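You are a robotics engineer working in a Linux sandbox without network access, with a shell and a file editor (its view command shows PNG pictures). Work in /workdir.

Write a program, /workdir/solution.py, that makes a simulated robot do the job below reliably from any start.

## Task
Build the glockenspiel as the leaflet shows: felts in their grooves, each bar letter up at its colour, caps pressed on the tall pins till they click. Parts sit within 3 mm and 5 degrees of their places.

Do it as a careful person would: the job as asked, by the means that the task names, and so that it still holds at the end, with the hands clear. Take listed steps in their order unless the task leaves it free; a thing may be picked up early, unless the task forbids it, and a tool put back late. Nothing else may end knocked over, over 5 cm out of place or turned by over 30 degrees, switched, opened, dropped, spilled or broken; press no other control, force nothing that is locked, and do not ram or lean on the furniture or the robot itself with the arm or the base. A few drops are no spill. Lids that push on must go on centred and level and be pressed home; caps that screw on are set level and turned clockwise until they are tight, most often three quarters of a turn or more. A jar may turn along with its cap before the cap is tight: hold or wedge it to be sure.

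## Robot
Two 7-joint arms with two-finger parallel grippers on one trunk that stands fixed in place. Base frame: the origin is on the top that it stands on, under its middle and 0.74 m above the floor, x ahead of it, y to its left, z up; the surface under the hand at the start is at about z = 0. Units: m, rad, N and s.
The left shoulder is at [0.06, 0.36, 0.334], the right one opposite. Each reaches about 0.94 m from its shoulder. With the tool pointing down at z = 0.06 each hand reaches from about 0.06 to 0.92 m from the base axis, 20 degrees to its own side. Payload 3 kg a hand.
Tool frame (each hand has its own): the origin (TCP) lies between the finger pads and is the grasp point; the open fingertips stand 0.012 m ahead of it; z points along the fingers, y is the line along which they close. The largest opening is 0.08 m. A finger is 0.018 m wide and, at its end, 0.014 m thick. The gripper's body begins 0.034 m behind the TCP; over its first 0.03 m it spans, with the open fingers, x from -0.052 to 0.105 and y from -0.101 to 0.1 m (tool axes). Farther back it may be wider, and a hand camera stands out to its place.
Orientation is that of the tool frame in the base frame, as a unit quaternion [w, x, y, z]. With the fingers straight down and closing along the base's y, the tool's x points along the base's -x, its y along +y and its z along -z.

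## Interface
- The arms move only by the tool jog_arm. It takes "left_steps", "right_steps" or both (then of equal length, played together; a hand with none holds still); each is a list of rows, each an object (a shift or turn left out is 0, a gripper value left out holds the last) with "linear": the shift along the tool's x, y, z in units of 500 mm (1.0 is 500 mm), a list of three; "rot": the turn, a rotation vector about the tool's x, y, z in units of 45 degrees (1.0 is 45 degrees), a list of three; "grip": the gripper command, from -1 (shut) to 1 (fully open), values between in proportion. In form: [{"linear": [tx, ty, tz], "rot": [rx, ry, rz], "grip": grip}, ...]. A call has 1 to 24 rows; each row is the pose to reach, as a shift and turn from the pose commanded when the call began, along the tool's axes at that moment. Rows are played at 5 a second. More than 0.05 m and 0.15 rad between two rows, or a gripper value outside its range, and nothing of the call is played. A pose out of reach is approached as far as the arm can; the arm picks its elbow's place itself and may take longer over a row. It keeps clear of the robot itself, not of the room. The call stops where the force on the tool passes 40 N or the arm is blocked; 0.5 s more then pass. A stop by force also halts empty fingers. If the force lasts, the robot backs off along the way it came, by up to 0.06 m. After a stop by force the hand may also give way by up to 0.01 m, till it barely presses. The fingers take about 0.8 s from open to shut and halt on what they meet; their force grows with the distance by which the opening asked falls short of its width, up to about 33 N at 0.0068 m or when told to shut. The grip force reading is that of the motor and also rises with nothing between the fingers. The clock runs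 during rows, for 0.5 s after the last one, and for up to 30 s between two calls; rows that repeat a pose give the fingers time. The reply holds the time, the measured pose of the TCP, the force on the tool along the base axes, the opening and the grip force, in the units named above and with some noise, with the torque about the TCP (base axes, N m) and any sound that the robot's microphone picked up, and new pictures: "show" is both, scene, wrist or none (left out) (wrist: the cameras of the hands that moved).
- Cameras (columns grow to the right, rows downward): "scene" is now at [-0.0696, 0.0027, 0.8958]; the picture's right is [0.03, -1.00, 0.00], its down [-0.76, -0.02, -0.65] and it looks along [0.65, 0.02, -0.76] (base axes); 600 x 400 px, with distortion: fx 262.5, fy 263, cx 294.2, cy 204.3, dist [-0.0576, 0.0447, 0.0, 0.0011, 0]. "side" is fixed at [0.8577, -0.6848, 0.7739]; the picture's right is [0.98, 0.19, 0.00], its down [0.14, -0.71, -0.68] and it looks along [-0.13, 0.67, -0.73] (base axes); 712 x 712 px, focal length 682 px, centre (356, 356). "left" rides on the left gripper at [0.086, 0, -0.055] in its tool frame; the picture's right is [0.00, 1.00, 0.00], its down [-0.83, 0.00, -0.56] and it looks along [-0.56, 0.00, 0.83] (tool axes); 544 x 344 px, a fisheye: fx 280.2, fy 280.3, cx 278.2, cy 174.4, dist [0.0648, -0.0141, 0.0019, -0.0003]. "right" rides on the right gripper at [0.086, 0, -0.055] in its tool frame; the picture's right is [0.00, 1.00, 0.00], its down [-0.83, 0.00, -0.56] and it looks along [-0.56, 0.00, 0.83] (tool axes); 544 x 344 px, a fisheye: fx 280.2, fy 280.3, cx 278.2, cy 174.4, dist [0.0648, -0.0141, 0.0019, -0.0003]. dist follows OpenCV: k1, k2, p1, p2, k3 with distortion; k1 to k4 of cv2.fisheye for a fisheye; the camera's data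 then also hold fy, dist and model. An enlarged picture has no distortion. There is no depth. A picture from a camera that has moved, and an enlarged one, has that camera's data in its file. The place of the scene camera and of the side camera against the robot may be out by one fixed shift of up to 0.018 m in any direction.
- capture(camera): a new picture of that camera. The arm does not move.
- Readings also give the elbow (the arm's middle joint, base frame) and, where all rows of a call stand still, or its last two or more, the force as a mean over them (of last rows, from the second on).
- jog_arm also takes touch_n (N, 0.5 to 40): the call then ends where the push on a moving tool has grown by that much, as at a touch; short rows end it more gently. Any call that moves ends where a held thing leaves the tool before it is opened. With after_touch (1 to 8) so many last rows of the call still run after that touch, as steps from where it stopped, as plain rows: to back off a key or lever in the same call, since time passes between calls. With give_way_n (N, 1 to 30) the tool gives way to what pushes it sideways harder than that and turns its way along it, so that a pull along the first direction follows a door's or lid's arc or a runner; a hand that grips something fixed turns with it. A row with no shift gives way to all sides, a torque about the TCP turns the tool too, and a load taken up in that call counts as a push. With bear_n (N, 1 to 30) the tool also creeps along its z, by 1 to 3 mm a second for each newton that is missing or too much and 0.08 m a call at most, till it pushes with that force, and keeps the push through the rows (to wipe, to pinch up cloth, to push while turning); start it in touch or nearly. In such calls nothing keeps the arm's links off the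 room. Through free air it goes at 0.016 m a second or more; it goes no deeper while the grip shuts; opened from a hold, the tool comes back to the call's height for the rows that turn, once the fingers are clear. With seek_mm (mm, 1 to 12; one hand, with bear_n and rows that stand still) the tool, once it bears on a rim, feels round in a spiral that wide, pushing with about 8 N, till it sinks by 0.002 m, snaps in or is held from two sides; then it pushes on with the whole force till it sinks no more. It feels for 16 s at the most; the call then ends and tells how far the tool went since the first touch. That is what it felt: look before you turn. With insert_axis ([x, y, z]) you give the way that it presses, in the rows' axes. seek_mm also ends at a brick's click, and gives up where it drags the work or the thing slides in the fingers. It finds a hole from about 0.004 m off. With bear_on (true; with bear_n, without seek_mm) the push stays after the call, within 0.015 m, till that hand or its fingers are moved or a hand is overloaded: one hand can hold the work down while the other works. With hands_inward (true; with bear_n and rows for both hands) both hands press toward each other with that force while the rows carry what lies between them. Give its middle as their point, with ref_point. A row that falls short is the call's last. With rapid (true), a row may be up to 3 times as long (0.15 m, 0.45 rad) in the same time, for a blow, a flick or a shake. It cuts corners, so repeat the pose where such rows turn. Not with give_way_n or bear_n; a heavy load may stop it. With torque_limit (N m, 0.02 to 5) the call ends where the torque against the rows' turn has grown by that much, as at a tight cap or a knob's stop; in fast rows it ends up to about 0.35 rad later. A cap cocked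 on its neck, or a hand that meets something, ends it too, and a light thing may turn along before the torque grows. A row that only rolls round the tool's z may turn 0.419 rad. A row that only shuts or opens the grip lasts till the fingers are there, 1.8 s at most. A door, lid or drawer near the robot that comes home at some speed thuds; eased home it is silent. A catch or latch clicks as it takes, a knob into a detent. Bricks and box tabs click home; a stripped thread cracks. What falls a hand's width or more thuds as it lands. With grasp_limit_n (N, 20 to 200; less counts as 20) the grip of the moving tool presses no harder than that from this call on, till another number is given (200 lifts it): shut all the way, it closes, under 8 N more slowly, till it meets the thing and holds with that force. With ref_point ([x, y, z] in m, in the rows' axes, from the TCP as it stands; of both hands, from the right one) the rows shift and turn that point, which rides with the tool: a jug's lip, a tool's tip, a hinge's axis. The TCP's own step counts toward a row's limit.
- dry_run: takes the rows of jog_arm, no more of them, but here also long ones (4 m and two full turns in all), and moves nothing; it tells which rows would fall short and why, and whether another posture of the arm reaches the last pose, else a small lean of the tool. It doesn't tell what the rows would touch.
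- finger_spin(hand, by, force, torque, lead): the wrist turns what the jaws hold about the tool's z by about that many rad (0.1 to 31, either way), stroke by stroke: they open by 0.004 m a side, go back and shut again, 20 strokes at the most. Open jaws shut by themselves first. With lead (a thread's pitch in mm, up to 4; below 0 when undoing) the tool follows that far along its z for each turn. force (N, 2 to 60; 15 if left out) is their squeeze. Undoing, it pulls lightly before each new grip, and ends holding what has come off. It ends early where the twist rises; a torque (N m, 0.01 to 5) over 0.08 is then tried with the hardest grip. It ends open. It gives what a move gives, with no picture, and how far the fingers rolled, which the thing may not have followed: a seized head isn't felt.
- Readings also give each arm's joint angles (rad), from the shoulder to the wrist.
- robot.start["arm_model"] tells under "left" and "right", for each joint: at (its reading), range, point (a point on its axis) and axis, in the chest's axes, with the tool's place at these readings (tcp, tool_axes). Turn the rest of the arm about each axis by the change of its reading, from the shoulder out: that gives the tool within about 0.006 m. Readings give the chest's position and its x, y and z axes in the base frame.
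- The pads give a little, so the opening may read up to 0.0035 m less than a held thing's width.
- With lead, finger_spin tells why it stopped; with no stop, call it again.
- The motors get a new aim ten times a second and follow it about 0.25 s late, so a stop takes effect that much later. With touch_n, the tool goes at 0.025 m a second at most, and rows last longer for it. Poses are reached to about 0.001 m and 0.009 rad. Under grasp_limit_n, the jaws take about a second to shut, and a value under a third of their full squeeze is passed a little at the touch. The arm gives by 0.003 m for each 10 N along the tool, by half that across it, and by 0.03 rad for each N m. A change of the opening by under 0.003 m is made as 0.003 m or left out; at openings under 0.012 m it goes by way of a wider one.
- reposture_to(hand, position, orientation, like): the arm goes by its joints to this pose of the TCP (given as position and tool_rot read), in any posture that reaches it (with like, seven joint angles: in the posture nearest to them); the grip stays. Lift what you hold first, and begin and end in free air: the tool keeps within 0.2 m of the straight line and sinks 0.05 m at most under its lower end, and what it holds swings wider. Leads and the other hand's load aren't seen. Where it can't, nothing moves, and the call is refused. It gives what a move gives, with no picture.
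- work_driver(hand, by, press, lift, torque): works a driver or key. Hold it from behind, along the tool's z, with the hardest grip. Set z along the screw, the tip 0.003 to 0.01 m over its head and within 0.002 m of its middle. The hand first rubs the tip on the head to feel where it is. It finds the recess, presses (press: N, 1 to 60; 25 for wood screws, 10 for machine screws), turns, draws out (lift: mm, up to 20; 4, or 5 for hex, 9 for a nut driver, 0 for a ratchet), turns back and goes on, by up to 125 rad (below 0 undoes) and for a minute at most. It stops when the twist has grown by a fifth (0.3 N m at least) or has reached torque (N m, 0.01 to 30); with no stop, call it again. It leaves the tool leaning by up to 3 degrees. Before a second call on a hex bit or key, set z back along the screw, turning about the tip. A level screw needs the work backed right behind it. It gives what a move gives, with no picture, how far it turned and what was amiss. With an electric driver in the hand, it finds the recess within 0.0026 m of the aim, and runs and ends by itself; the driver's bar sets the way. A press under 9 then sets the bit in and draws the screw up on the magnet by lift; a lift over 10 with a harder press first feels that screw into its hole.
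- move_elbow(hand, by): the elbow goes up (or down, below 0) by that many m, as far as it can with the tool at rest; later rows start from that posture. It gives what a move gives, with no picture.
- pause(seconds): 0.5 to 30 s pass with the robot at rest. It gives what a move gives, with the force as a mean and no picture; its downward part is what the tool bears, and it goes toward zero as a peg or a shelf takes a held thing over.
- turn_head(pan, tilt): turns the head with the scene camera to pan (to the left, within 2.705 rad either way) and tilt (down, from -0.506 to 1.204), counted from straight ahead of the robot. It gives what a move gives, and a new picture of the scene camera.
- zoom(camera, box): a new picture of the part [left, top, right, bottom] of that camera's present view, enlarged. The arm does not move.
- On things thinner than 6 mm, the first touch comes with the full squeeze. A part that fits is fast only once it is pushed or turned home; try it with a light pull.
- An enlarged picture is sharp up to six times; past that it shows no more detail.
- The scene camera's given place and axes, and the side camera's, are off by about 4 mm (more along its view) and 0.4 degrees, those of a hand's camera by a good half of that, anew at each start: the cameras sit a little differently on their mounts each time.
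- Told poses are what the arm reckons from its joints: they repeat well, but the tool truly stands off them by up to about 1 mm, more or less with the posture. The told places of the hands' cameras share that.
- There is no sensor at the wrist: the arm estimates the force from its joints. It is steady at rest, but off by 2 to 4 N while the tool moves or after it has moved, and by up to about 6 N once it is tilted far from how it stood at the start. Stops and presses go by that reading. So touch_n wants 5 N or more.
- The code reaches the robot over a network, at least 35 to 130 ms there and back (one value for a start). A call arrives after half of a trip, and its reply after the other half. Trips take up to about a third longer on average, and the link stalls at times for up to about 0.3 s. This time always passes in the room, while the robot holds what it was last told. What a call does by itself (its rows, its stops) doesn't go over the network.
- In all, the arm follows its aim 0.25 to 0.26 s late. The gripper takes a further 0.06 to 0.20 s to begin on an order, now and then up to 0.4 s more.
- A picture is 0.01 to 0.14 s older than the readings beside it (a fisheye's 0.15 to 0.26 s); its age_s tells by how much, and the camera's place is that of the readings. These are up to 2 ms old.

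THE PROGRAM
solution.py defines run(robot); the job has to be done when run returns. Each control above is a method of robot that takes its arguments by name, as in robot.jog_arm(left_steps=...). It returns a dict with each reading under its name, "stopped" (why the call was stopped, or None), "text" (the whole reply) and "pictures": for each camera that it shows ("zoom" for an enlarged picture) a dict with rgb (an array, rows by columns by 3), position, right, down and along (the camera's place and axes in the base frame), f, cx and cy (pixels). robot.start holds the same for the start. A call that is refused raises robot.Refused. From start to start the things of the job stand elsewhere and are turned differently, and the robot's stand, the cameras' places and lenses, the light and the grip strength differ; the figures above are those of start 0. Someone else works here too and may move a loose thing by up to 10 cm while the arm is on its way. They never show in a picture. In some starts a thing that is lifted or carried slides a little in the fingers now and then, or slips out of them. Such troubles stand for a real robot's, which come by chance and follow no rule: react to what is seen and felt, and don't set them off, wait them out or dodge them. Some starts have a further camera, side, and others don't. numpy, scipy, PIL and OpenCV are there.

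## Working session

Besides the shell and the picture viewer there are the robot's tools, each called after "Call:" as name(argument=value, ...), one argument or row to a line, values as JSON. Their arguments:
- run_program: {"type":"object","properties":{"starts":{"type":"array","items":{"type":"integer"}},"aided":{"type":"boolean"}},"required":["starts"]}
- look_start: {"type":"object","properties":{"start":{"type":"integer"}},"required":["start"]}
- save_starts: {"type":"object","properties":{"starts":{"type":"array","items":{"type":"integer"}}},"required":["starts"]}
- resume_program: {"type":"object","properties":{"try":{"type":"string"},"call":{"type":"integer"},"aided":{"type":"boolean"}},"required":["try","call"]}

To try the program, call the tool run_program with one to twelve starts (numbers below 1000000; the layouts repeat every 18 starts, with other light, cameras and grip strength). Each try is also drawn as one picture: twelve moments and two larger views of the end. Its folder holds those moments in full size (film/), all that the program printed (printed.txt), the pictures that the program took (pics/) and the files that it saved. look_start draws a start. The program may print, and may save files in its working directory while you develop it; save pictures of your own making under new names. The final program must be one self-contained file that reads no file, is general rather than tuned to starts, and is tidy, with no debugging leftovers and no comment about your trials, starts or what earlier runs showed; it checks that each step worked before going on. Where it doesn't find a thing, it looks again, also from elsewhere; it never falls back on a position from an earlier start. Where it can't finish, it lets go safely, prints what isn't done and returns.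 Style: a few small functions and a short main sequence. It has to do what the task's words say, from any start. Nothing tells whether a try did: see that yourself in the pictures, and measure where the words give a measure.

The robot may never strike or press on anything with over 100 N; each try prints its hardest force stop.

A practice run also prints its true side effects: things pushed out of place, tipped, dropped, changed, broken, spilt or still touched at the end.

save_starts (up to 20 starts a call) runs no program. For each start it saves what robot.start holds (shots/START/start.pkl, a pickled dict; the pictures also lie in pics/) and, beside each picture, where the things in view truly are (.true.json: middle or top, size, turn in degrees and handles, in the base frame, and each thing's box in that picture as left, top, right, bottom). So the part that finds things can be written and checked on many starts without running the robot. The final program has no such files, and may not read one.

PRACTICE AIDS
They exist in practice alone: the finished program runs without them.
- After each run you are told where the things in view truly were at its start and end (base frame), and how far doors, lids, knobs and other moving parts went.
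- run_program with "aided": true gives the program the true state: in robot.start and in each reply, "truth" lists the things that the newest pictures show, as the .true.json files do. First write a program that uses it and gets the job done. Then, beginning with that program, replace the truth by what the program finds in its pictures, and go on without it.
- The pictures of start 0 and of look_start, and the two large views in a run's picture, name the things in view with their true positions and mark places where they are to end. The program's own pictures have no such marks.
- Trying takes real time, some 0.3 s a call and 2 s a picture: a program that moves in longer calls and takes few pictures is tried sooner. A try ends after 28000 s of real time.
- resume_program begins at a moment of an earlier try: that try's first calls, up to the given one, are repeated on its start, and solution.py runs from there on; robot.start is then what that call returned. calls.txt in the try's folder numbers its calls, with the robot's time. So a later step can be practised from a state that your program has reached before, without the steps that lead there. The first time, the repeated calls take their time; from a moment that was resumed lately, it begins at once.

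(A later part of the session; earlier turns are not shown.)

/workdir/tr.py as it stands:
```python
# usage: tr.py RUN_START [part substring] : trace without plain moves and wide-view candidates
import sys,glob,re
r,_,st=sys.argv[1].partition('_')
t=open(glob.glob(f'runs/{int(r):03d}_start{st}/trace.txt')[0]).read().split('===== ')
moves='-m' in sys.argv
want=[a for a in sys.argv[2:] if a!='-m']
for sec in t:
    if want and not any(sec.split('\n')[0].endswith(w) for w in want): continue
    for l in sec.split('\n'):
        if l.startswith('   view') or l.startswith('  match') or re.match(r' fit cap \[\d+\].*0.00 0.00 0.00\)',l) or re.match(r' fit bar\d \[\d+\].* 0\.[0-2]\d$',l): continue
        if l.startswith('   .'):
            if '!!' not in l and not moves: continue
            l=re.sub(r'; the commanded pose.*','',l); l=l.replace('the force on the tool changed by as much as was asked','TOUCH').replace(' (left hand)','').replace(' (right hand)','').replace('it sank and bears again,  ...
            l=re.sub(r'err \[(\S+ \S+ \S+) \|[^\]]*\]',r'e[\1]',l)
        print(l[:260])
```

Call:
run_program(
  starts=[1,2,4,5,10,16],
)

```text
start 1: the program ran to its end; ended at 317 s after 157 calls; force stops 0; side effects: none; picture: runs/014_start1/film.png
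truly, at the start (base frame, m): felt strip middle [0.722, -0.04, 0.019], turned 90.0 degrees; felt strip middle [0.769, -0.04, 0.019], turned 90.0 degrees; low c chime bar middle [0.63, -0.33, 0.024], turned -180.0 degrees; d chime bar middle [0.52, -0.33, 0.024], turned -180.0 degrees; e chime bar middle [0.685, -0.33, 0.024], turned 180.0 degrees; f chime bar middle [0.575, -0.33, 0.024], turned -180.0 degrees; g chime bar middle [0.63, 0.25, 0.024], turned -180.0 degrees; a chime bar middle [0.52, 0.25, 0.024], turned -180.0 degrees; b chime bar middle [0.685, 0.25, 0.024], turned -180.0 degrees; high c chime bar middle [0.575, 0.25, 0.024], turned -180.0 degrees; pin cap middle [0.758, -0.24, 0.021], turned -90.0 degrees; pin cap middle [0.721, -0.292, 0.019], turned 106.0 degrees; pin cap middle [0.794, -0.458, 0.007], turned -145.0 degrees; pin cap middle [0.687, -0.457, 0.007], turned 131.0 degrees; pin cap middle [0.758, 0.16, 0.021], turned -90.0 degrees; pin cap middle [0.814, 0.189, 0.007], turned -98.0 degrees
truly, at the end (base frame, m): felt strip middle [0.566, -0.041, 0.045], turned 87.0 degrees; felt strip middle [0.769, -0.04, 0.019], turned 90.0 degrees; low c chime bar middle [0.63, -0.33, 0.024], turned -180.0 degrees; d chime bar middle [0.52, -0.33, 0.024], turned -180.0 degrees; e chime bar middle [0.685, -0.33, 0.024], turned 180.0 degrees; f chime bar middle [0.575, -0.33, 0.024], turned -180.0 degrees; g chime bar middle [0.63, 0.25, 0.024], turned -180.0 degrees; a chime bar middle [0.52, 0.25, 0.024], turned -180.0 degrees; b chime bar middle [0.685, 0.25, 0.024], turned -180.0 degrees; high c chime bar middle [0.575, 0.25, 0.024], turned -180.0 degrees; pin cap middle [0.758, -0.24, 0.021], turned -90.0 degrees; pin cap middle [0.718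, -0.292, 0.019], turned 178.0 degrees; pin cap middle [0.794, -0.458, 0.007], turned -145.0 degrees; pin cap middle [0.687, -0.457, 0.007], turned 131.0 degrees; pin cap middle [0.758, 0.16, 0.021], turned -90.0 degrees; pin cap middle [0.814, 0.189, 0.007], turned -98.0 degrees
the near felt: there was no room for the fingers, so it was pushed along; looking again
the near felt: the fingers met something on their way; looking again
the near felt: it does not lie in the fingers as it should; looking again
FAILED the near felt could not be fitted

start 2: the program ran to its end; ended at 828 s after 423 calls; force stops 1, the hardest at 40 N; side effects: none; picture: runs/014_start2/film.png
truly, at the start (base frame, m): felt strip middle [0.722, 0.01, 0.019], turned 90.0 degrees; felt strip middle [0.769, 0.01, 0.019], turned 90.0 degrees; low c chime bar middle [0.63, -0.28, 0.024], turned 180.0 degrees; d chime bar middle [0.52, -0.28, 0.024], turned 180.0 degrees; e chime bar middle [0.685, -0.28, 0.024], turned 180.0 degrees; f chime bar middle [0.575, -0.28, 0.024], turned 180.0 degrees; g chime bar middle [0.63, 0.3, 0.024], turned 180.0 degrees; a chime bar middle [0.52, 0.3, 0.024], turned 180.0 degrees; b chime bar middle [0.685, 0.3, 0.024], turned 180.0 degrees; high c chime bar middle [0.575, 0.3, 0.024], turned 180.0 degrees; pin cap middle [0.751, -0.205, 0.019], turned -141.0 degrees; pin cap middle [0.787, -0.258, 0.019], turned 101.0 degrees; pin cap middle [0.797, -0.324, 0.019], turned 145.0 degrees; pin cap middle [0.705, -0.38, 0.019], turned -113.0 degrees; pin cap middle [0.788, 0.228, 0.019], turned -132.0 degrees; pin cap middle [0.758, 0.26, 0.021], turned -90.0 degrees
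truly, at the end (base frame, m): felt strip middle [0.566, 0.011, 0.045], turned 87.0 degrees; felt strip middle [0.624, 0.01, 0.045], turned 93.0 degrees; low c chime bar middle [0.596, -0.116, 0.055], turned 90.0 degrees; d chime bar middle [0.595, -0.079, 0.055], turned 90.0 degrees; e chime bar middle [0.595, -0.045, 0.055], turned 90.0 degrees; f chime bar middle [0.595, -0.008, 0.055], turned 90.0 degrees; g chime bar middle [0.595, 0.028, 0.055], turned 91.0 degrees; a chime bar middle [0.595, 0.064, 0.055], turned 90.0 degrees; b chime bar middle [0.595, 0.1, 0.055], turned 90.0 degrees; high c chime bar middle [0.595, 0.136, 0.055], turned 89.0 degrees; pin cap middle [0.749, -0.202, 0.019], turned 133.0 degrees; pin cap middle [0.784, -0.258, 0.019], turned -176.0 degrees; pin cap middle [0.795, -0.327, 0.019], turned -124.0 degrees; pin cap middle [0.701, -0.379, 0.019], turned 159.0 degrees; pin cap middle [0.786, 0.23, 0.019], turned 139.0 degrees; pin cap middle [0.758, 0.26, 0.021], turned -90.0 degrees
OK the near felt 100
the far felt: it has slipped out of the fingers; looking again
OK the far felt 72
bar low C: there was no room for the fingers, so it was pushed along; looking again
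bar low C: the fingers met something on their way; looking again
bar low C: it has slipped out of the fingers; looking again
OK bar low C 152
OK bar D 31
OK bar E 44
OK bar F 58
bar G: it has slipped out of the fingers; looking again
OK bar G 73
OK bar A 66
OK bar B 41
bar high C: there was no room for the fingers, so it was pushed along; looking again
OK bar high C 129

start 4: the program ran to its end; ended at 1096 s after 560 calls; force stops 1, the hardest at 40 N; side effects: none; picture: runs/014_start4/film.png
truly, at the start (base frame, m): felt strip middle [0.722, 0.01, 0.019], turned 90.0 degrees; felt strip middle [0.769, 0.01, 0.019], turned 90.0 degrees; low c chime bar middle [0.63, -0.28, 0.024], turned -180.0 degrees; d chime bar middle [0.52, -0.28, 0.024], turned -180.0 degrees; e chime bar middle [0.685, -0.28, 0.024], turned 180.0 degrees; f chime bar middle [0.575, -0.28, 0.024], turned -180.0 degrees; g chime bar middle [0.63, 0.3, 0.024], turned -180.0 degrees; a chime bar middle [0.52, 0.3, 0.024], turned -180.0 degrees; b chime bar middle [0.685, 0.3, 0.024], turned -180.0 degrees; high c chime bar middle [0.575, 0.3, 0.024], turned -180.0 degrees; pin cap middle [0.735, -0.19, 0.019], turned 52.0 degrees; pin cap middle [0.8, -0.245, 0.019], turned 170.0 degrees; pin cap middle [0.742, -0.293, 0.019], turned 75.0 degrees; pin cap middle [0.775, -0.359, 0.019], turned -89.0 degrees; pin cap middle [0.758, 0.21, 0.021], turned -90.0 degrees; pin cap middle [0.818, 0.242, 0.007], turned 33.0 degrees
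truly, at the end (base frame, m): felt strip middle [0.566, 0.011, 0.045], turned 87.0 degrees; felt strip middle [0.623, 0.011, 0.045], turned 93.0 degrees; low c chime bar middle [0.596, -0.116, 0.055], turned 90.0 degrees; d chime bar middle [0.595, -0.08, 0.055], turned 90.0 degrees; e chime bar middle [0.595, -0.044, 0.055], turned 90.0 degrees; f chime bar middle [0.595, -0.008, 0.055], turned 90.0 degrees; g chime bar middle [0.596, 0.027, 0.055], turned 90.0 degrees; a chime bar middle [0.595, 0.064, 0.055], turned 90.0 degrees; b chime bar middle [0.596, 0.1, 0.055], turned 90.0 degrees; high c chime bar middle [0.596, 0.136, 0.055], turned 90.0 degrees; pin cap middle [0.746, -0.19, 0.019], turned 121.0 degrees; pin cap middle [0.819, -0.263, 0.007], turned 2.0 degrees; pin cap middle [0.739, -0.292, 0.019], turned 157.0 degrees; pin cap middle [0.772, -0.36, 0.019], turned -171.0 degrees; pin cap middle [0.758, 0.21, 0.021], turned -90.0 degrees; pin cap middle [0.818, 0.242, 0.007], turned 33.0 degrees
the near felt: it has slipped out of the fingers; looking again
OK the near felt 68
the far felt: there was no room for the fingers, so it was pushed along; looking again
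OK the far felt 226
bar low C: there was no room for the fingers, so it was pushed along; looking again
bar low C: there was no room for the fingers, so it was pushed along; looking again
bar low C: there was no room for the fingers, so it was pushed along; looking again
bar low C: there was no room for the fingers, so it was pushed along; looking again
OK bar low C 157
bar D: there was no room for the fingers, so it was pushed along; looking again
OK bar D 74
OK bar E 84
bar F: the fingers met something on their way; looking again
OK bar F 100
OK bar G 48
bar A: the fingers met something on their way; looking again
OK bar A 103
bar B: it has slipped out of the fingers; looking again
OK bar B 101
OK bar high C 74

start 5: the program ran to its end; ended at 1484 s after 692 calls; force stops 1, the hardest at 40 N; side effects: none; picture: runs/014_start5/film.png
truly, at the start (base frame, m): felt strip middle [0.722, -0.04, 0.019], turned 90.0 degrees; felt strip middle [0.778, -0.089, 0.019], turned -98.0 degrees; low c chime bar middle [0.63, -0.33, 0.024], turned 180.0 degrees; d chime bar middle [0.52, -0.33, 0.024], turned 180.0 degrees; e chime bar middle [0.685, -0.33, 0.024], turned 180.0 degrees; f chime bar middle [0.575, -0.33, 0.024], turned 180.0 degrees; g chime bar middle [0.63, 0.25, 0.024], turned 180.0 degrees; a chime bar middle [0.52, 0.25, 0.024], turned 180.0 degrees; b chime bar middle [0.685, 0.25, 0.024], turned 180.0 degrees; high c chime bar middle [0.575, 0.25, 0.024], turned 180.0 degrees; pin cap middle [0.814, -0.272, 0.007], turned 144.0 degrees; pin cap middle [0.758, -0.29, 0.021], turned -90.0 degrees; pin cap middle [0.741, -0.324, 0.019], turned -176.0 degrees; pin cap middle [0.742, -0.423, 0.019], turned -84.0 degrees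; pin cap middle [0.813, 0.16, 0.007], turned 166.0 degrees; pin cap middle [0.767, 0.23, 0.019], turned 8.0 degrees
truly, at the end (base frame, m): felt strip middle [0.567, -0.04, 0.045], turned 87.0 degrees; felt strip middle [0.623, -0.04, 0.045], turned -87.0 degrees; low c chime bar middle [0.595, -0.167, 0.055], turned 90.0 degrees; d chime bar middle [0.595, -0.131, 0.055], turned 90.0 degrees; e chime bar middle [0.622, -0.161, 0.061], turned 120.0 degrees; f chime bar middle [0.593, -0.046, 0.064], turned 84.0 degrees; g chime bar middle [0.63, 0.25, 0.024], turned 180.0 degrees; a chime bar middle [0.52, 0.25, 0.024], turned 180.0 degrees; b chime bar middle [0.671, -0.122, 0.067], turned -95.0 degrees; high c chime bar middle [0.622, -0.044, 0.055], turned 88.0 degrees; pin cap middle [0.814, -0.272, 0.007], turned 144.0 degrees; pin cap middle [0.758, -0.29, 0.021], turned -90.0 degrees; pin cap middle [0.741, -0.328, 0.019], turned -82.0 degrees; pin cap middle [0.739, -0.424, 0.019], turned -174.0 degrees; pin cap middle [0.813, 0.16, 0.007], turned 166.0 degrees; pin cap middle [0.767, 0.227, 0.019], turned -86.0 degrees
the near felt: there was no room for the fingers, so it was pushed along; looking again
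OK the near felt 131
OK the far felt 103
bar low C: there was no room for the fingers, so it was pushed along; looking again
bar low C: the fingers met something on their way; looking again
OK bar low C 133
OK bar D 66
bar E: the fingers shut to 0 mm; looking again
bar E: there was no room for the fingers, so it was pushed along; looking again
bar E: there was no room for the fingers, so it was pushed along; looking again
bar E: there was no room for the fingers, so it was pushed along; looking again
bar E: it does not lie in the fingers as it should; looking again
bar E: there was no room for the fingers, so it was pushed along; looking again
bar E: it does not lie in the fingers as it should; looking again
FAILED bar E could not be fitted
bar F: it has slipped out of the fingers; looking again
bar F: the fingers shut to 0 mm; looking again
bar F: it has slipped out of the fingers; looking again
FAILED bar F could not be fitted

start 10: the program ran to its end; ended at 366 s after 174 calls; force stops 0; side effects: gl felt1 is still touched; picture: runs/014_start10/film.png
truly, at the start (base frame, m): felt strip middle [0.772, -0.04, 0.019], turned 90.0 degrees; felt strip middle [0.819, -0.04, 0.019], turned 90.0 degrees; low c chime bar middle [0.68, -0.33, 0.024], turned -180.0 degrees; d chime bar middle [0.57, -0.33, 0.024], turned -180.0 degrees; e chime bar middle [0.735, -0.33, 0.024], turned 180.0 degrees; f chime bar middle [0.625, -0.33, 0.024], turned -180.0 degrees; g chime bar middle [0.68, 0.25, 0.024], turned -180.0 degrees; a chime bar middle [0.57, 0.25, 0.024], turned -180.0 degrees; b chime bar middle [0.735, 0.25, 0.024], turned -180.0 degrees; high c chime bar middle [0.625, 0.25, 0.024], turned -180.0 degrees; pin cap middle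 [0.769, -0.259, 0.019], turned 166.0 degrees; pin cap middle [0.775, -0.316, 0.019], turned 164.0 degrees; pin cap middle [0.841, -0.35, 0.019], turned -99.0 degrees; pin cap middle [0.817, -0.419, 0.019], turned 147.0 degrees; pin cap middle [0.848, 0.178, 0.019], turned -98.0 degrees; pin cap middle [0.808, 0.21, 0.021], turned -90.0 degrees
truly, at the end (base frame, m): felt strip middle [0.616, -0.04, 0.045], turned 87.0 degrees; felt strip middle [0.568, -0.518, 0.284], turned 0.0 degrees; low c chime bar middle [0.68, -0.33, 0.024], turned -180.0 degrees; d chime bar middle [0.57, -0.33, 0.024], turned -180.0 degrees; e chime bar middle [0.735, -0.33, 0.024], turned -180.0 degrees; f chime bar middle [0.625, -0.33, 0.024], turned -180.0 degrees; g chime bar middle [0.68, 0.25, 0.024], turned -180.0 degrees; a chime bar middle [0.57, 0.25, 0.024], turned -180.0 degrees; b chime bar middle [0.735, 0.265, 0.024], turned -180.0 degrees; high c chime bar middle [0.625, 0.25, 0.024], turned -180.0 degrees; pin cap middle [0.819, -0.178, 0.019], turned 44.0 degrees; pin cap middle [0.774, -0.319, 0.019], turned -107.0 degrees; pin cap middle [0.838, -0.349, 0.019], turned 175.0 degrees; pin cap middle [0.815, -0.422, 0.019], turned -124.0 degrees; pin cap middle [0.845, 0.178, 0.019], turned 176.0 degrees; pin cap middle [0.808, 0.21, 0.021], turned -90.0 degrees
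OK the near felt 69
the far felt: there was no room for the fingers, so it was pushed along; looking again
the far felt: there was no room for the fingers, so it was pushed along; looking again
the far felt: there was no room for the fingers, so it was pushed along; looking again
the far felt: there was no room for the fingers, so it was pushed along; looking again
the far felt: there was no room for the fingers, so it was pushed along; looking again
the far felt: there was no room for the fingers, so it was pushed along; looking again
FAILED the far felt could not be fitted

start 16: the program ran to its end; ended at 276 s after 139 calls; force stops 0; side effects: gl felt0 is still touched; picture: runs/014_start16/film.png
truly, at the start (base frame, m): felt strip middle [0.722, 0.01, 0.019], turned 90.0 degrees; felt strip middle [0.788, 0.011, 0.019], turned -90.0 degrees; low c chime bar middle [0.63, -0.28, 0.024], turned 180.0 degrees; d chime bar middle [0.52, -0.28, 0.024], turned 180.0 degrees; e chime bar middle [0.685, -0.28, 0.024], turned 180.0 degrees; f chime bar middle [0.575, -0.28, 0.024], turned 180.0 degrees; g chime bar middle [0.63, 0.3, 0.024], turned 180.0 degrees; a chime bar middle [0.52, 0.3, 0.024], turned 180.0 degrees; b chime bar middle [0.685, 0.3, 0.024], turned 180.0 degrees; high c chime bar middle [0.575, 0.3, 0.024], turned 180.0 degrees; pin cap middle [0.729, -0.214, 0.019], turned -89.0 degrees; pin cap middle [0.724, -0.27, 0.019], turned 166.0 degrees; pin cap middle [0.737, -0.311, 0.019], turned 11.0 degrees; pin cap middle [0.762, -0.405, 0.007], turned 165.0 degrees; pin cap middle [0.818, 0.231, 0.007], turned 153.0 degrees; pin cap middle [0.785, 0.278, 0.019], turned 123.0 degrees
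truly, at the end (base frame, m): felt strip middle [0.548, -0.519, 0.29], turned 0.0 degrees; felt strip middle [0.788, 0.011, 0.019], turned -90.0 degrees; low c chime bar middle [0.63, -0.28, 0.024], turned 180.0 degrees; d chime bar middle [0.52, -0.28, 0.024], turned 180.0 degrees; e chime bar middle [0.685, -0.28, 0.024], turned 180.0 degrees; f chime bar middle [0.575, -0.28, 0.024], turned 180.0 degrees; g chime bar middle [0.63, 0.3, 0.024], turned 180.0 degrees; a chime bar middle [0.52, 0.3, 0.024], turned 180.0 degrees; b chime bar middle [0.685, 0.3, 0.024], turned 180.0 degrees; high c chime bar middle [0.575, 0.3, 0.024], turned 180.0 degrees; pin cap middle [0.726, -0.214, 0.019], turned -177.0 degrees; pin cap middle [0.723, -0.273, 0.019], turned -102.0 degrees; pin cap middle [0.736, -0.308, 0.019], turned 104.0 degrees; pin cap middle [0.762, -0.405, 0.007], turned 165.0 degrees; pin cap middle [0.818, 0.231, 0.007], turned 153.0 degrees; pin cap middle [0.783, 0.277, 0.019], turned -146.0 degrees
the near felt: the fingers shut to 0 mm; looking again
FAILED the near felt could not be fitted
```

```bash
cd /workdir && grep -c leant runs/014*/trace.txt; python3 tr.py 14_1 "near felt" | cut -c1-190 | grep -v "^  plan.*(0, -\?1[0-9][0-9]" | sed -n 6,75p
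```

```text
runs/014_start1/trace.txt:0
runs/014_start10/trace.txt:9
runs/014_start16/trace.txt:0
runs/014_start2/trace.txt:0
runs/014_start4/trace.txt:0
runs/014_start5/trace.txt:0
  plan (-0.88, '(721.8 -111.4 29.2 | 90.07 0.01 0.00)', (0, -72, 0, 0.0, 7.0, 0.016))
  held (72.0 0.0 -12.0 | -0.00 0.00 0.00) w 0.0078 roll 0
DROP 0.635 (620.7 -112.8 99.0 | 88.62 -0.08 0.08)
MISSED dropped on purpose
 fit felt [15] (607.5 -37.5 43.9 | 92.83 0.00 0.00) 0.90
 fit felt [15] (607.5 -37.9 43.7 | 92.83 0.00 0.00) 0.90
 fit felt [15] (768.7 -38.6 18.1 | 89.93 0.00 0.00) 0.97
 fit felt [16, 17] (611.5 -38.3 39.1 | 92.89 -0.01 -0.00) 0.84
  off seat [3.16 -45.04 -5.66 | 0.00 -0.01 6.00]
  plan (23.6, '(615.1 -110.3 56.1 | 92.89 -0.01 -0.00)', (0, -72, 0, 5.0, 2.0, 0.016))
  plan (0.61, '(619.8 -204.5 51.1 | 92.89 -0.01 -0.00)', (0, -91, 0, 0.0, 7.0, 0.016))
  plan (1.31, '(603.1 127.8 51.2 | 92.89 -0.01 -0.00)', (0, 91, 0, 0.0, 7.0, 0.016))
  nudge 19.33 (602.9 130.4 57.1 | 92.89 0.00 0.00) (605.3 83.5 57.1 | 92.89 0.00 0.00)
MISSED there was no room for the fingers, so it was pushed along
 fit felt [18] (609.4 -66.3 44.6 | 93.35 0.00 0.00) 0.89
 fit felt [18] (609.3 -65.9 44.9 | 93.35 0.00 0.00) 0.89
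 fit felt [18] (608.4 -49.5 44.8 | 93.32 0.00 0.00) 0.77
 fit felt [18] (768.5 -38.7 17.8 | 90.20 0.00 0.00) 0.96
 fit felt [19, 20] (607.3 -52.2 41.6 | 93.24 0.00 -0.00) 0.77
  off seat [-10.90 -41.64 -3.17 | -0.00 0.00 6.36]
  plan (2.47, '(606.7 -42.1 56.1 | 93.24 0.00 -0.00)', (0, 10, 0, 2.5, 4.5, 0.016))
  held (-10.2 0.0 -14.5 | -0.00 0.00 -0.00) w 0.0112 roll -90
 fit felt [21] (769.0 -38.8 17.6 | 89.99 0.00 0.00) 0.88
 fit felt [21] (720.9 -58.8 18.4 | 89.79 0.00 0.00) 0.89
 fit felt [22, 23] (719.7 -58.2 15.7 | 89.75 -0.01 0.00) 0.87
  off seat [-10.79 -154.19 -29.06 | 0.00 -0.01 2.87]
  plan (-0.38, '(720.4 -130.2 27.7 | 89.75 -0.01 5.00)', (0, -72, 5, 0.0, 6.5, 0.016))
   . 153.4 r (721.3 -130.5 36.0 | 89.92 -0.08 4.78) e[-0.28 -0.15 8.42] w 0.0269 E 0.45 F [0.1, 0.1, -1.4] {'touch_n': 7} !! stopped in row 8: TOUCH
MISSED the fingers met something on their way
 fit felt [24] (768.4 -39.0 18.0 | 90.07 0.00 0.00) 0.94
 fit felt [24] (742.0 -5.9 18.5 | 89.78 0.00 0.00) 0.90
 fit felt [25, 26] (741.4 -4.1 16.0 | 89.80 0.04 0.00) 0.85
  off seat [44.41 -172.91 -28.74 | -0.00 0.04 2.91]
  held (-128.2 1.3 19.7 | -0.36 15.11 9.17) w 0.0112 roll -90
 fit felt [27] (768.9 -39.3 17.6 | 90.07 0.00 0.00) 0.95
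 fit felt [27] (720.3 -19.5 18.8 | 90.52 0.00 0.00) 0.85
 fit felt [28, 29] (719.3 -24.0 15.5 | 90.48 0.07 -0.00) 0.78
  off seat [23.31 -151.99 -29.31 | -0.00 0.07 3.60]
  plan (-0.38, '(721.0 -96.0 27.5 | 90.48 0.07 5.00)', (0, -72, 5, 0.0, 6.5, 0.016))
  held (72.0 0.0 -12.0 | 0.00 0.00 -5.00) w 0.0112 roll -90
 fit felt [30] (565.9 -42.3 87.0 | -92.95 -0.44 -0.21) 0.50
  in hand (72.0 -0.0 -12.4 | 0.05 -0.41 -0.00)
MISSED it does not lie in the fingers as it should
 fit felt [31] (719.1 -53.8 17.7 | 90.28 0.00 0.00) 0.98
 fit felt [31] (769.0 -38.7 17.8 | 89.87 0.00 0.00) 0.91
 fit felt [32, 33] (718.8 -53.8 17.4 | 90.32 -0.05 -0.00) 0.90
  off seat [-6.39 -153.09 -27.42 | 0.00 -0.05 3.44]
  plan (0.32, '(719.1 -104.5 29.3 | 90.32 -0.05 0.00)', (0, -51, 0, 0.0, 7.0, 0.016))
  held (50.8 0.0 -12.0 | -0.00 -0.00 -0.00) w 0.0078 roll 0
 fit felt [34] (720.0 -38.7 17.9 | 90.36 0.00 0.00) 0.97
 fit felt [34] (768.6 -38.7 18.1 | 90.06 0.00 0.00) 0.97
 fit felt [35, 36] (719.9 -38.9 17.6 | 90.37 -0.09 -0.00) 0.91
  off seat [8.46 -153.32 -27.23 | 0.00 -0.09 3.49]
  plan (-0.88, '(720.3 -111.0 29.4 | 90.37 -0.09 0.00)', (0, -72, 0, 0.0, 7.0, 0.016))
  held (72.0 -0.0 -12.0 | -0.00 -0.00 -0.00) w 0.0078 roll 0
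 fit felt [37] (566.9 -38.1 87.0 | 86.98 -1.00 0.14) 0.77
  in hand (72.0 -0.0 -12.4 | 0.06 -0.41 -0.00)
  depth 0.4061
```

```bash
cd /workdir && python3 tr.py 14_16 "near felt" | cut -c1-190 | sed -n 6,70p
```

```text
  plan (-0.88, '(722.2 -61.0 29.5 | 90.11 -0.16 -0.00)', (0, -72, 0, 0.2, 6.8, 0.016))
  held (72.0 -0.0 -12.2 | 0.00 0.00 -0.00) w 0.0077 roll 0
DROP 0.5573 (632.7 -60.8 100.4 | 88.06 -0.01 -0.32)
MISSED dropped on purpose
 fit felt [15] (584.4 15.3 44.0 | 86.22 0.00 0.00) 0.96
 fit felt [15] (583.0 -4.4 45.0 | 86.23 0.00 0.00) 0.85
 fit felt [15] (787.5 12.9 17.9 | 90.42 0.00 0.00) 0.95
 fit felt [15] (585.5 33.0 45.0 | 86.21 0.00 0.00) 0.78
 fit felt [15] (581.7 -24.1 45.0 | 86.22 0.00 0.00) 0.73
 fit felt [15] (579.6 -55.9 45.0 | 86.26 0.00 0.00) 0.63
 fit felt [15] (589.0 85.6 44.9 | 86.17 0.00 0.00) 0.72
 fit felt [16, 17] (584.6 15.2 43.5 | 86.24 -0.14 -0.00) 0.84
  off seat [4.69 -17.86 -1.57 | -0.00 -0.14 -0.61]
  plan (1.03, '(586.6 45.6 56.4 | 86.24 -0.14 0.00)', (0, 30, 0, 0.8, 6.2, 0.016))
  held (-30.5 -0.0 -12.8 | 0.00 0.00 -0.00) w 0.0077 roll 0
 fit felt [18] (720.0 13.0 17.8 | 89.89 0.00 0.00) 0.98
 fit felt [18] (787.4 12.7 17.7 | 90.47 0.00 0.00) 0.91
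 fit felt [19, 20] (720.0 12.4 17.6 | 89.94 -0.13 -0.00) 0.85
  off seat [9.28 -153.21 -27.47 | 0.00 -0.13 3.09]
  plan (-0.88, '(719.9 -59.7 29.5 | 89.94 -0.13 0.00)', (0, -72, 0, 0.1, 6.9, 0.016))
MISSED the fingers shut to 0 mm
 fit felt [21] (787.5 12.9 18.0 | 90.33 0.00 0.00) 0.94
 fit felt [21] (758.4 -63.2 18.0 | 90.67 0.00 0.00) 0.95
 fit felt [22, 23] (758.3 -63.5 17.6 | 90.74 -0.18 -0.00) 0.83
  off seat [-64.38 -195.66 -27.39 | 0.01 -0.18 3.89]
  plan (0.61, '(759.5 -154.9 29.3 | 90.74 -0.18 0.00)', (0, -91, 0, 0.0, 7.0, 0.016))
  held (91.4 0.0 -12.0 | 0.00 -0.00 -0.00) w 0.0077 roll 0
 fit felt [24] (719.9 11.4 18.4 | 89.85 0.00 0.00) 0.98
 fit felt [24] (787.4 13.0 18.2 | 90.35 0.00 0.00) 0.94
 fit felt [25, 26] (719.7 11.1 17.4 | 89.90 -0.10 -0.00) 0.87
  off seat [8.01 -153.01 -27.61 | 0.00 -0.10 3.05]
  plan (0.32, '(719.6 -39.7 29.4 | 89.90 -0.10 0.00)', (0, -51, 0, 0.1, 6.9, 0.016))
  held (50.8 -0.0 -12.1 | -0.00 0.00 -0.00) w 0.0077 roll 0
 fit felt [27] (720.1 11.7 18.0 | 90.09 0.00 0.00) 0.98
 fit felt [27] (787.2 12.6 17.9 | 90.45 0.00 0.00) 0.89
 fit felt [28, 29] (720.0 12.0 17.7 | 90.23 -0.13 -0.00) 0.84
  off seat [8.95 -153.27 -27.30 | 0.00 -0.13 3.38]
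  plan (0.32, '(720.2 -38.8 29.6 | 90.23 -0.13 -0.00)', (0, -51, 0, 0.0, 7.0, 0.016))
  held (50.8 -0.0 -12.0 | -0.00 0.00 -0.00) w 0.0077 roll 0
 fit felt [30] (720.4 11.6 18.3 | 90.05 0.00 0.00) 0.98
 fit felt [30] (787.5 13.0 18.0 | 90.41 0.00 0.00) 0.91
 fit felt [31, 32] (720.2 10.6 17.2 | 90.16 -0.12 -0.00) 0.81
  off seat [7.55 -153.54 -27.80 | 0.00 -0.12 3.31]
  plan (0.32, '(720.3 -40.2 29.4 | 90.16 -0.12 0.00)', (0, -51, 0, 0.3, 6.7, 0.016))
  held (50.8 0.0 -12.3 | -0.00 0.00 -0.00) w 0.0077 roll 0
 fit felt [33] (719.0 13.3 17.9 | 89.64 0.00 0.00) 0.96
 fit felt [33] (786.9 13.1 17.9 | 90.42 0.00 0.00) 0.92
 fit felt [34, 35] (718.9 13.1 17.6 | 89.71 -0.10 -0.00) 0.82
  off seat [9.92 -152.13 -27.40 | 0.00 -0.10 2.86]
  plan (0.32, '(718.7 -37.7 29.5 | 89.71 -0.10 0.00)', (0, -51, 0, 0.0, 7.0, 0.016))
  held (50.8 -0.0 -12.0 | -0.00 -0.00 -0.00) w 0.0077 roll 0
```

```bash
cd /workdir && python3 tr.py 14_10 "far felt" | cut -c1-230 | awk '/^  plan/{if(p++)next} !/^  plan/{p=0} {print}' | sed -n 7,62p
```

```text
  held (72.0 0.1 -14.3 | 0.10 1.85 5.71) w 0.0077 roll 0
DROP 0.8412 (701.1 -111.8 100.5 | 92.43 -0.09 0.40)
MISSED dropped on purpose
 fit felt [24] (618.0 -40.0 44.1 | 87.05 0.00 0.00) 0.97
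 fit felt [24] (618.5 -32.2 45.3 | 87.04 0.00 0.00) 0.90
 fit felt [24] (739.3 -40.9 19.0 | 90.21 0.00 0.00) 0.90
 fit felt [25, 26] (739.4 -41.8 16.0 | 90.21 -0.08 0.00) 0.80
  off seat [-5.47 -64.24 -29.32 | -0.00 -0.08 -3.03]
  plan (37.94, '(742.1 -113.8 44.6 | 90.21 -0.08 12.00)', (0, -72, 12, 16.9, -11.1, 0.016))
  nudge 11.31 (738.8 127.2 29.3 | 179.13 12.97 -9.44) (739.1 40.2 29.2 | -179.81 1.73 -1.01)
   . 180.9 r (745.2 125.6 59.9 | 179.08 13.65 -9.59) e[-13.18 -3.26 28.26] w 0 E 0.35 F [0.0, -1.3, 0.5] {'touch_n': 7} !! the right forearm leant on something, up to 43 N / hardest press of base, trunk or arm so far: 41 N / stops
   . 181.6 r (744.8 125.8 79.7 | 179.08 13.63 -9.58) e[0.44 -0.17 -0.13] w 0 E 0.36 F [1.9, 1.4, 0.1]  !! the right forearm leant on something, up to 14 N / hardest press of base, trunk or arm so far: 41 N / stops so far: 1
MISSED there was no room for the fingers, so it was pushed along
   . 182.6 r (745.1 125.0 100.8 | 179.08 13.63 -9.58) e[-0.42 0.72 0.53] w 0 E 0.38 F [1.5, -1.3, 1.1]  !! hardest press of base, trunk or arm so far: 41 N / stops so far: 1
   . 187.2 r (769.9 126.7 231.7 | 29.82 -22.09 5.41) e[-12.40 -6.33 -23.21] w 0.08 E 0.43 F [1.6, 0.1, 2.0]  !! hardest press of base, trunk or arm so far: 41 N / stops so far: 1
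   . 189.5 r (774.9 125.8 258.0 | -1.11 -16.81 16.90) e[0.01 -0.12 -0.30] w 0.08 E 0.44 F [1.5, -0.7, 0.9]  !! hardest press of base, trunk or arm so far: 41 N / stops so far: 1
   . 192.9 r (705.7 -59.4 257.5 | -0.09 7.80 0.34) e[-0.62 0.53 -0.95] w 0.08 E 0.53 F [0.8, -0.7, -0.3]  !! hardest press of base, trunk or arm so far: 41 N / stops so far: 1
 fit felt [28] (618.0 -39.9 44.1 | 87.06 0.00 0.00) 0.97
 fit felt [28] (739.0 -40.3 18.9 | 90.15 0.00 0.00) 0.90
   . 195.9 r (708.8 -40.6 119.0 | 0.23 0.23 0.00) e[-0.22 -0.28 0.02] w 0.08 E 0.5 F [0.3, -0.3, 0.2]  !! hardest press of base, trunk or arm so far: 41 N / stops so far: 1
   . 200.6 r (761.4 -39.7 118.9 | 156.82 0.16 0.20) e[7.62 -0.47 0.00] w 0.08 E 0.43 F [1.4, -0.9, -0.3]  !! hardest press of base, trunk or arm so far: 41 N / stops so far: 1
   . 202.8 r (768.7 -40.2 119.2 | -180.00 0.23 0.23) e[0.32 0.05 0.30] w 0.08 E 0.41 F [-0.7, -2.4, -0.5]  !! hardest press of base, trunk or arm so far: 41 N / stops so far: 1
 fit felt [29, 30] (739.5 -42.3 16.1 | 90.21 -0.06 -0.00) 0.82
  off seat [-5.91 -64.31 -29.20 | -0.00 -0.06 -3.03]
  plan (37.78, '(742.2 -114.3 44.6 | 90.21 -0.06 12.00)', (0, -72, 12, 16.8, -11.0, 0.016))
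  nudge 21.19 (738.9 126.7 29.3 | 179.14 12.98 -9.44) (739.2 39.7 29.2 | -179.80 1.73 -1.01)
   . 206.7 r (738.2 126.8 64.6 | 179.15 12.84 -9.57) e[0.55 -0.14 0.44] w 0 E 0.36 F [2.2, -0.5, -0.5]  !! hardest press of base, trunk or arm so far: 41 N / stops so far: 1
   . 209.4 r (747.7 123.8 64.1 | 178.92 13.63 -9.95) e[-16.50 -2.48 31.95] w 0 E 0.35 F [2.2, -1.0, 1.1] {'touch_n': 7} !! the right forearm leant on something, up to 46 N / hardest press of base, trunk or arm so far: 46 N / stops
   . 210.2 r (747.9 123.7 83.7 | 178.92 13.63 -9.95) e[-0.10 0.17 -0.41] w 0 E 0.36 F [1.0, 0.4, 0.8]  !! the right forearm leant on something, up to 5 N / hardest press of base, trunk or arm so far: 46 N / stops so far: 2
MISSED there was no room for the fingers, so it was pushed along
   . 211 r (747.4 123.5 100.4 | 178.82 13.62 -9.85) e[0.47 0.17 0.21] w 0 E 0.37 F [1.1, -1.0, 2.6]  !! hardest press of base, trunk or arm so far: 46 N / stops so far: 2
   . 215.6 r (773.3 124.2 232.1 | 29.96 -21.95 5.30) e[-12.03 -6.58 -22.84] w 0.0797 E 0.43 F [2.2, 1.5, -1.7]  !! hardest press of base, trunk or arm so far: 46 N / stops so far: 2
   . 217.9 r (778.0 124.5 258.8 | -1.11 -16.92 16.79) e[0.21 0.86 0.18] w 0.0797 E 0.43 F [2.3, -0.1, 0.5]  !! hardest press of base, trunk or arm so far: 46 N / stops so far: 2
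   . 221.3 r (706.0 -60.1 257.5 | 0.02 7.91 0.23) e[-0.39 -0.18 -0.90] w 0.0797 E 0.53 F [1.3, -0.7, 1.7]  !! hardest press of base, trunk or arm so far: 46 N / stops so far: 2
 fit felt [32] (618.1 -40.2 44.1 | 87.05 0.00 0.00) 0.95
 fit felt [32] (618.7 -29.7 45.3 | 87.05 0.00 0.00) 0.88
 fit felt [32] (739.0 -40.3 18.9 | 90.19 0.00 0.00) 0.88
   . 224.3 r (709.0 -40.5 118.7 | 0.34 0.11 0.23) e[-0.06 -0.16 -0.20] w 0.0797 E 0.5 F [0.7, -0.3, 0.4]  !! hardest press of base, trunk or arm so far: 46 N / stops so far: 2
   . 229 r (761.1 -40.5 118.5 | 156.68 -0.09 0.14) e[7.95 0.35 -0.42] w 0.0797 E 0.43 F [0.8, -1.4, -0.4]  !! hardest press of base, trunk or arm so far: 46 N / stops so far: 2
   . 231.2 r (769.2 -40.1 118.8 | -179.89 -0.11 -0.00) e[-0.15 -0.02 -0.12] w 0.0797 E 0.41 F [0.6, -0.4, -0.5]  !! hardest press of base, trunk or arm so far: 46 N / stops so far: 2
 fit felt [33, 34] (739.6 -41.9 16.2 | 90.24 -0.12 -0.00) 0.85
  off seat [-5.51 -64.46 -29.17 | -0.00 -0.12 -3.00]
  plan (37.83, '(742.4 -113.9 44.6 | 90.24 -0.12 12.00)', (0, -72, 12, 16.8, -11.0, 0.016))
  nudge 30.8 (738.9 127.1 29.3 | 179.16 12.98 -9.44) (739.3 40.1 29.1 | -179.78 1.73 -1.01)
   . 235 r (738.9 127.4 64.3 | 179.30 12.97 -9.20) e[-0.01 -0.27 -0.06] w 0 E 0.35 F [3.0, 0.6, 1.2]  !! hardest press of base, trunk or arm so far: 46 N / stops so far: 2
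   . 237.4 r (746.4 123.6 65.9 | 179.11 13.64 -9.35) e[-15.59 -2.20 34.05] w 0 E 0.35 F [0.3, 0.3, 0.2] {'touch_n': 7} !! the right forearm leant on something, up to 43 N / hardest press of base, trunk or arm so far: 46 N / stops 
   . 238.4 r (746.3 123.6 86.5 | 179.11 13.64 -9.35) e[-0.04 -0.10 0.60] w 0 E 0.36 F [2.3, 1.1, 1.7]  !! hardest press of base, trunk or arm so far: 46 N / stops so far: 3
MISSED there was no room for the fingers, so it was pushed along
   . 239.2 r (746.6 123.5 99.8 | 179.11 13.64 -9.35) e[-0.16 0.20 -0.60] w 0 E 0.37 F [2.0, 0.0, 0.4]  !! hardest press of base, trunk or arm so far: 46 N / stops so far: 3
   . 244 r (771.3 122.9 232.4 | 29.91 -21.90 5.56) e[-12.30 -7.64 -22.14] w 0.0797 E 0.43 F [1.2, -0.1, 1.5]  !! hardest press of base, trunk or arm so far: 46 N / stops so far: 3
   . 246.3 r (776.2 123.6 258.2 | -1.28 -17.03 17.06) e[-0.14 -0.07 -0.11] w 0.0797 E 0.44 F [1.0, 0.2, 1.3]  !! hardest press of base, trunk or arm so far: 46 N / stops so far: 3
   . 249.8 r (706.2 -59.9 258.4 | -0.13 8.26 -0.24) e[-0.25 0.05 0.05] w 0.0797 E 0.53 F [0.8, 0.1, -0.7]  !! hardest press of base, trunk or arm so far: 46 N / stops so far: 3
 fit felt [36] (618.2 -40.2 44.1 | 87.04 0.00 0.00) 0.95
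 fit felt [36] (618.9 -29.6 45.3 | 87.04 0.00 0.00) 0.88
 fit felt [36] (739.4 -40.5 18.9 | 90.07 0.00 0.00) 0.89
   . 252.8 r (709.8 -39.7 119.7 | 0.34 -0.00 0.11) e[0.39 0.85 0.74] w 0.0797 E 0.5 F [1.5, -1.9, 2.3]  !! hardest press of base, trunk or arm so far: 46 N / stops so far: 3
```

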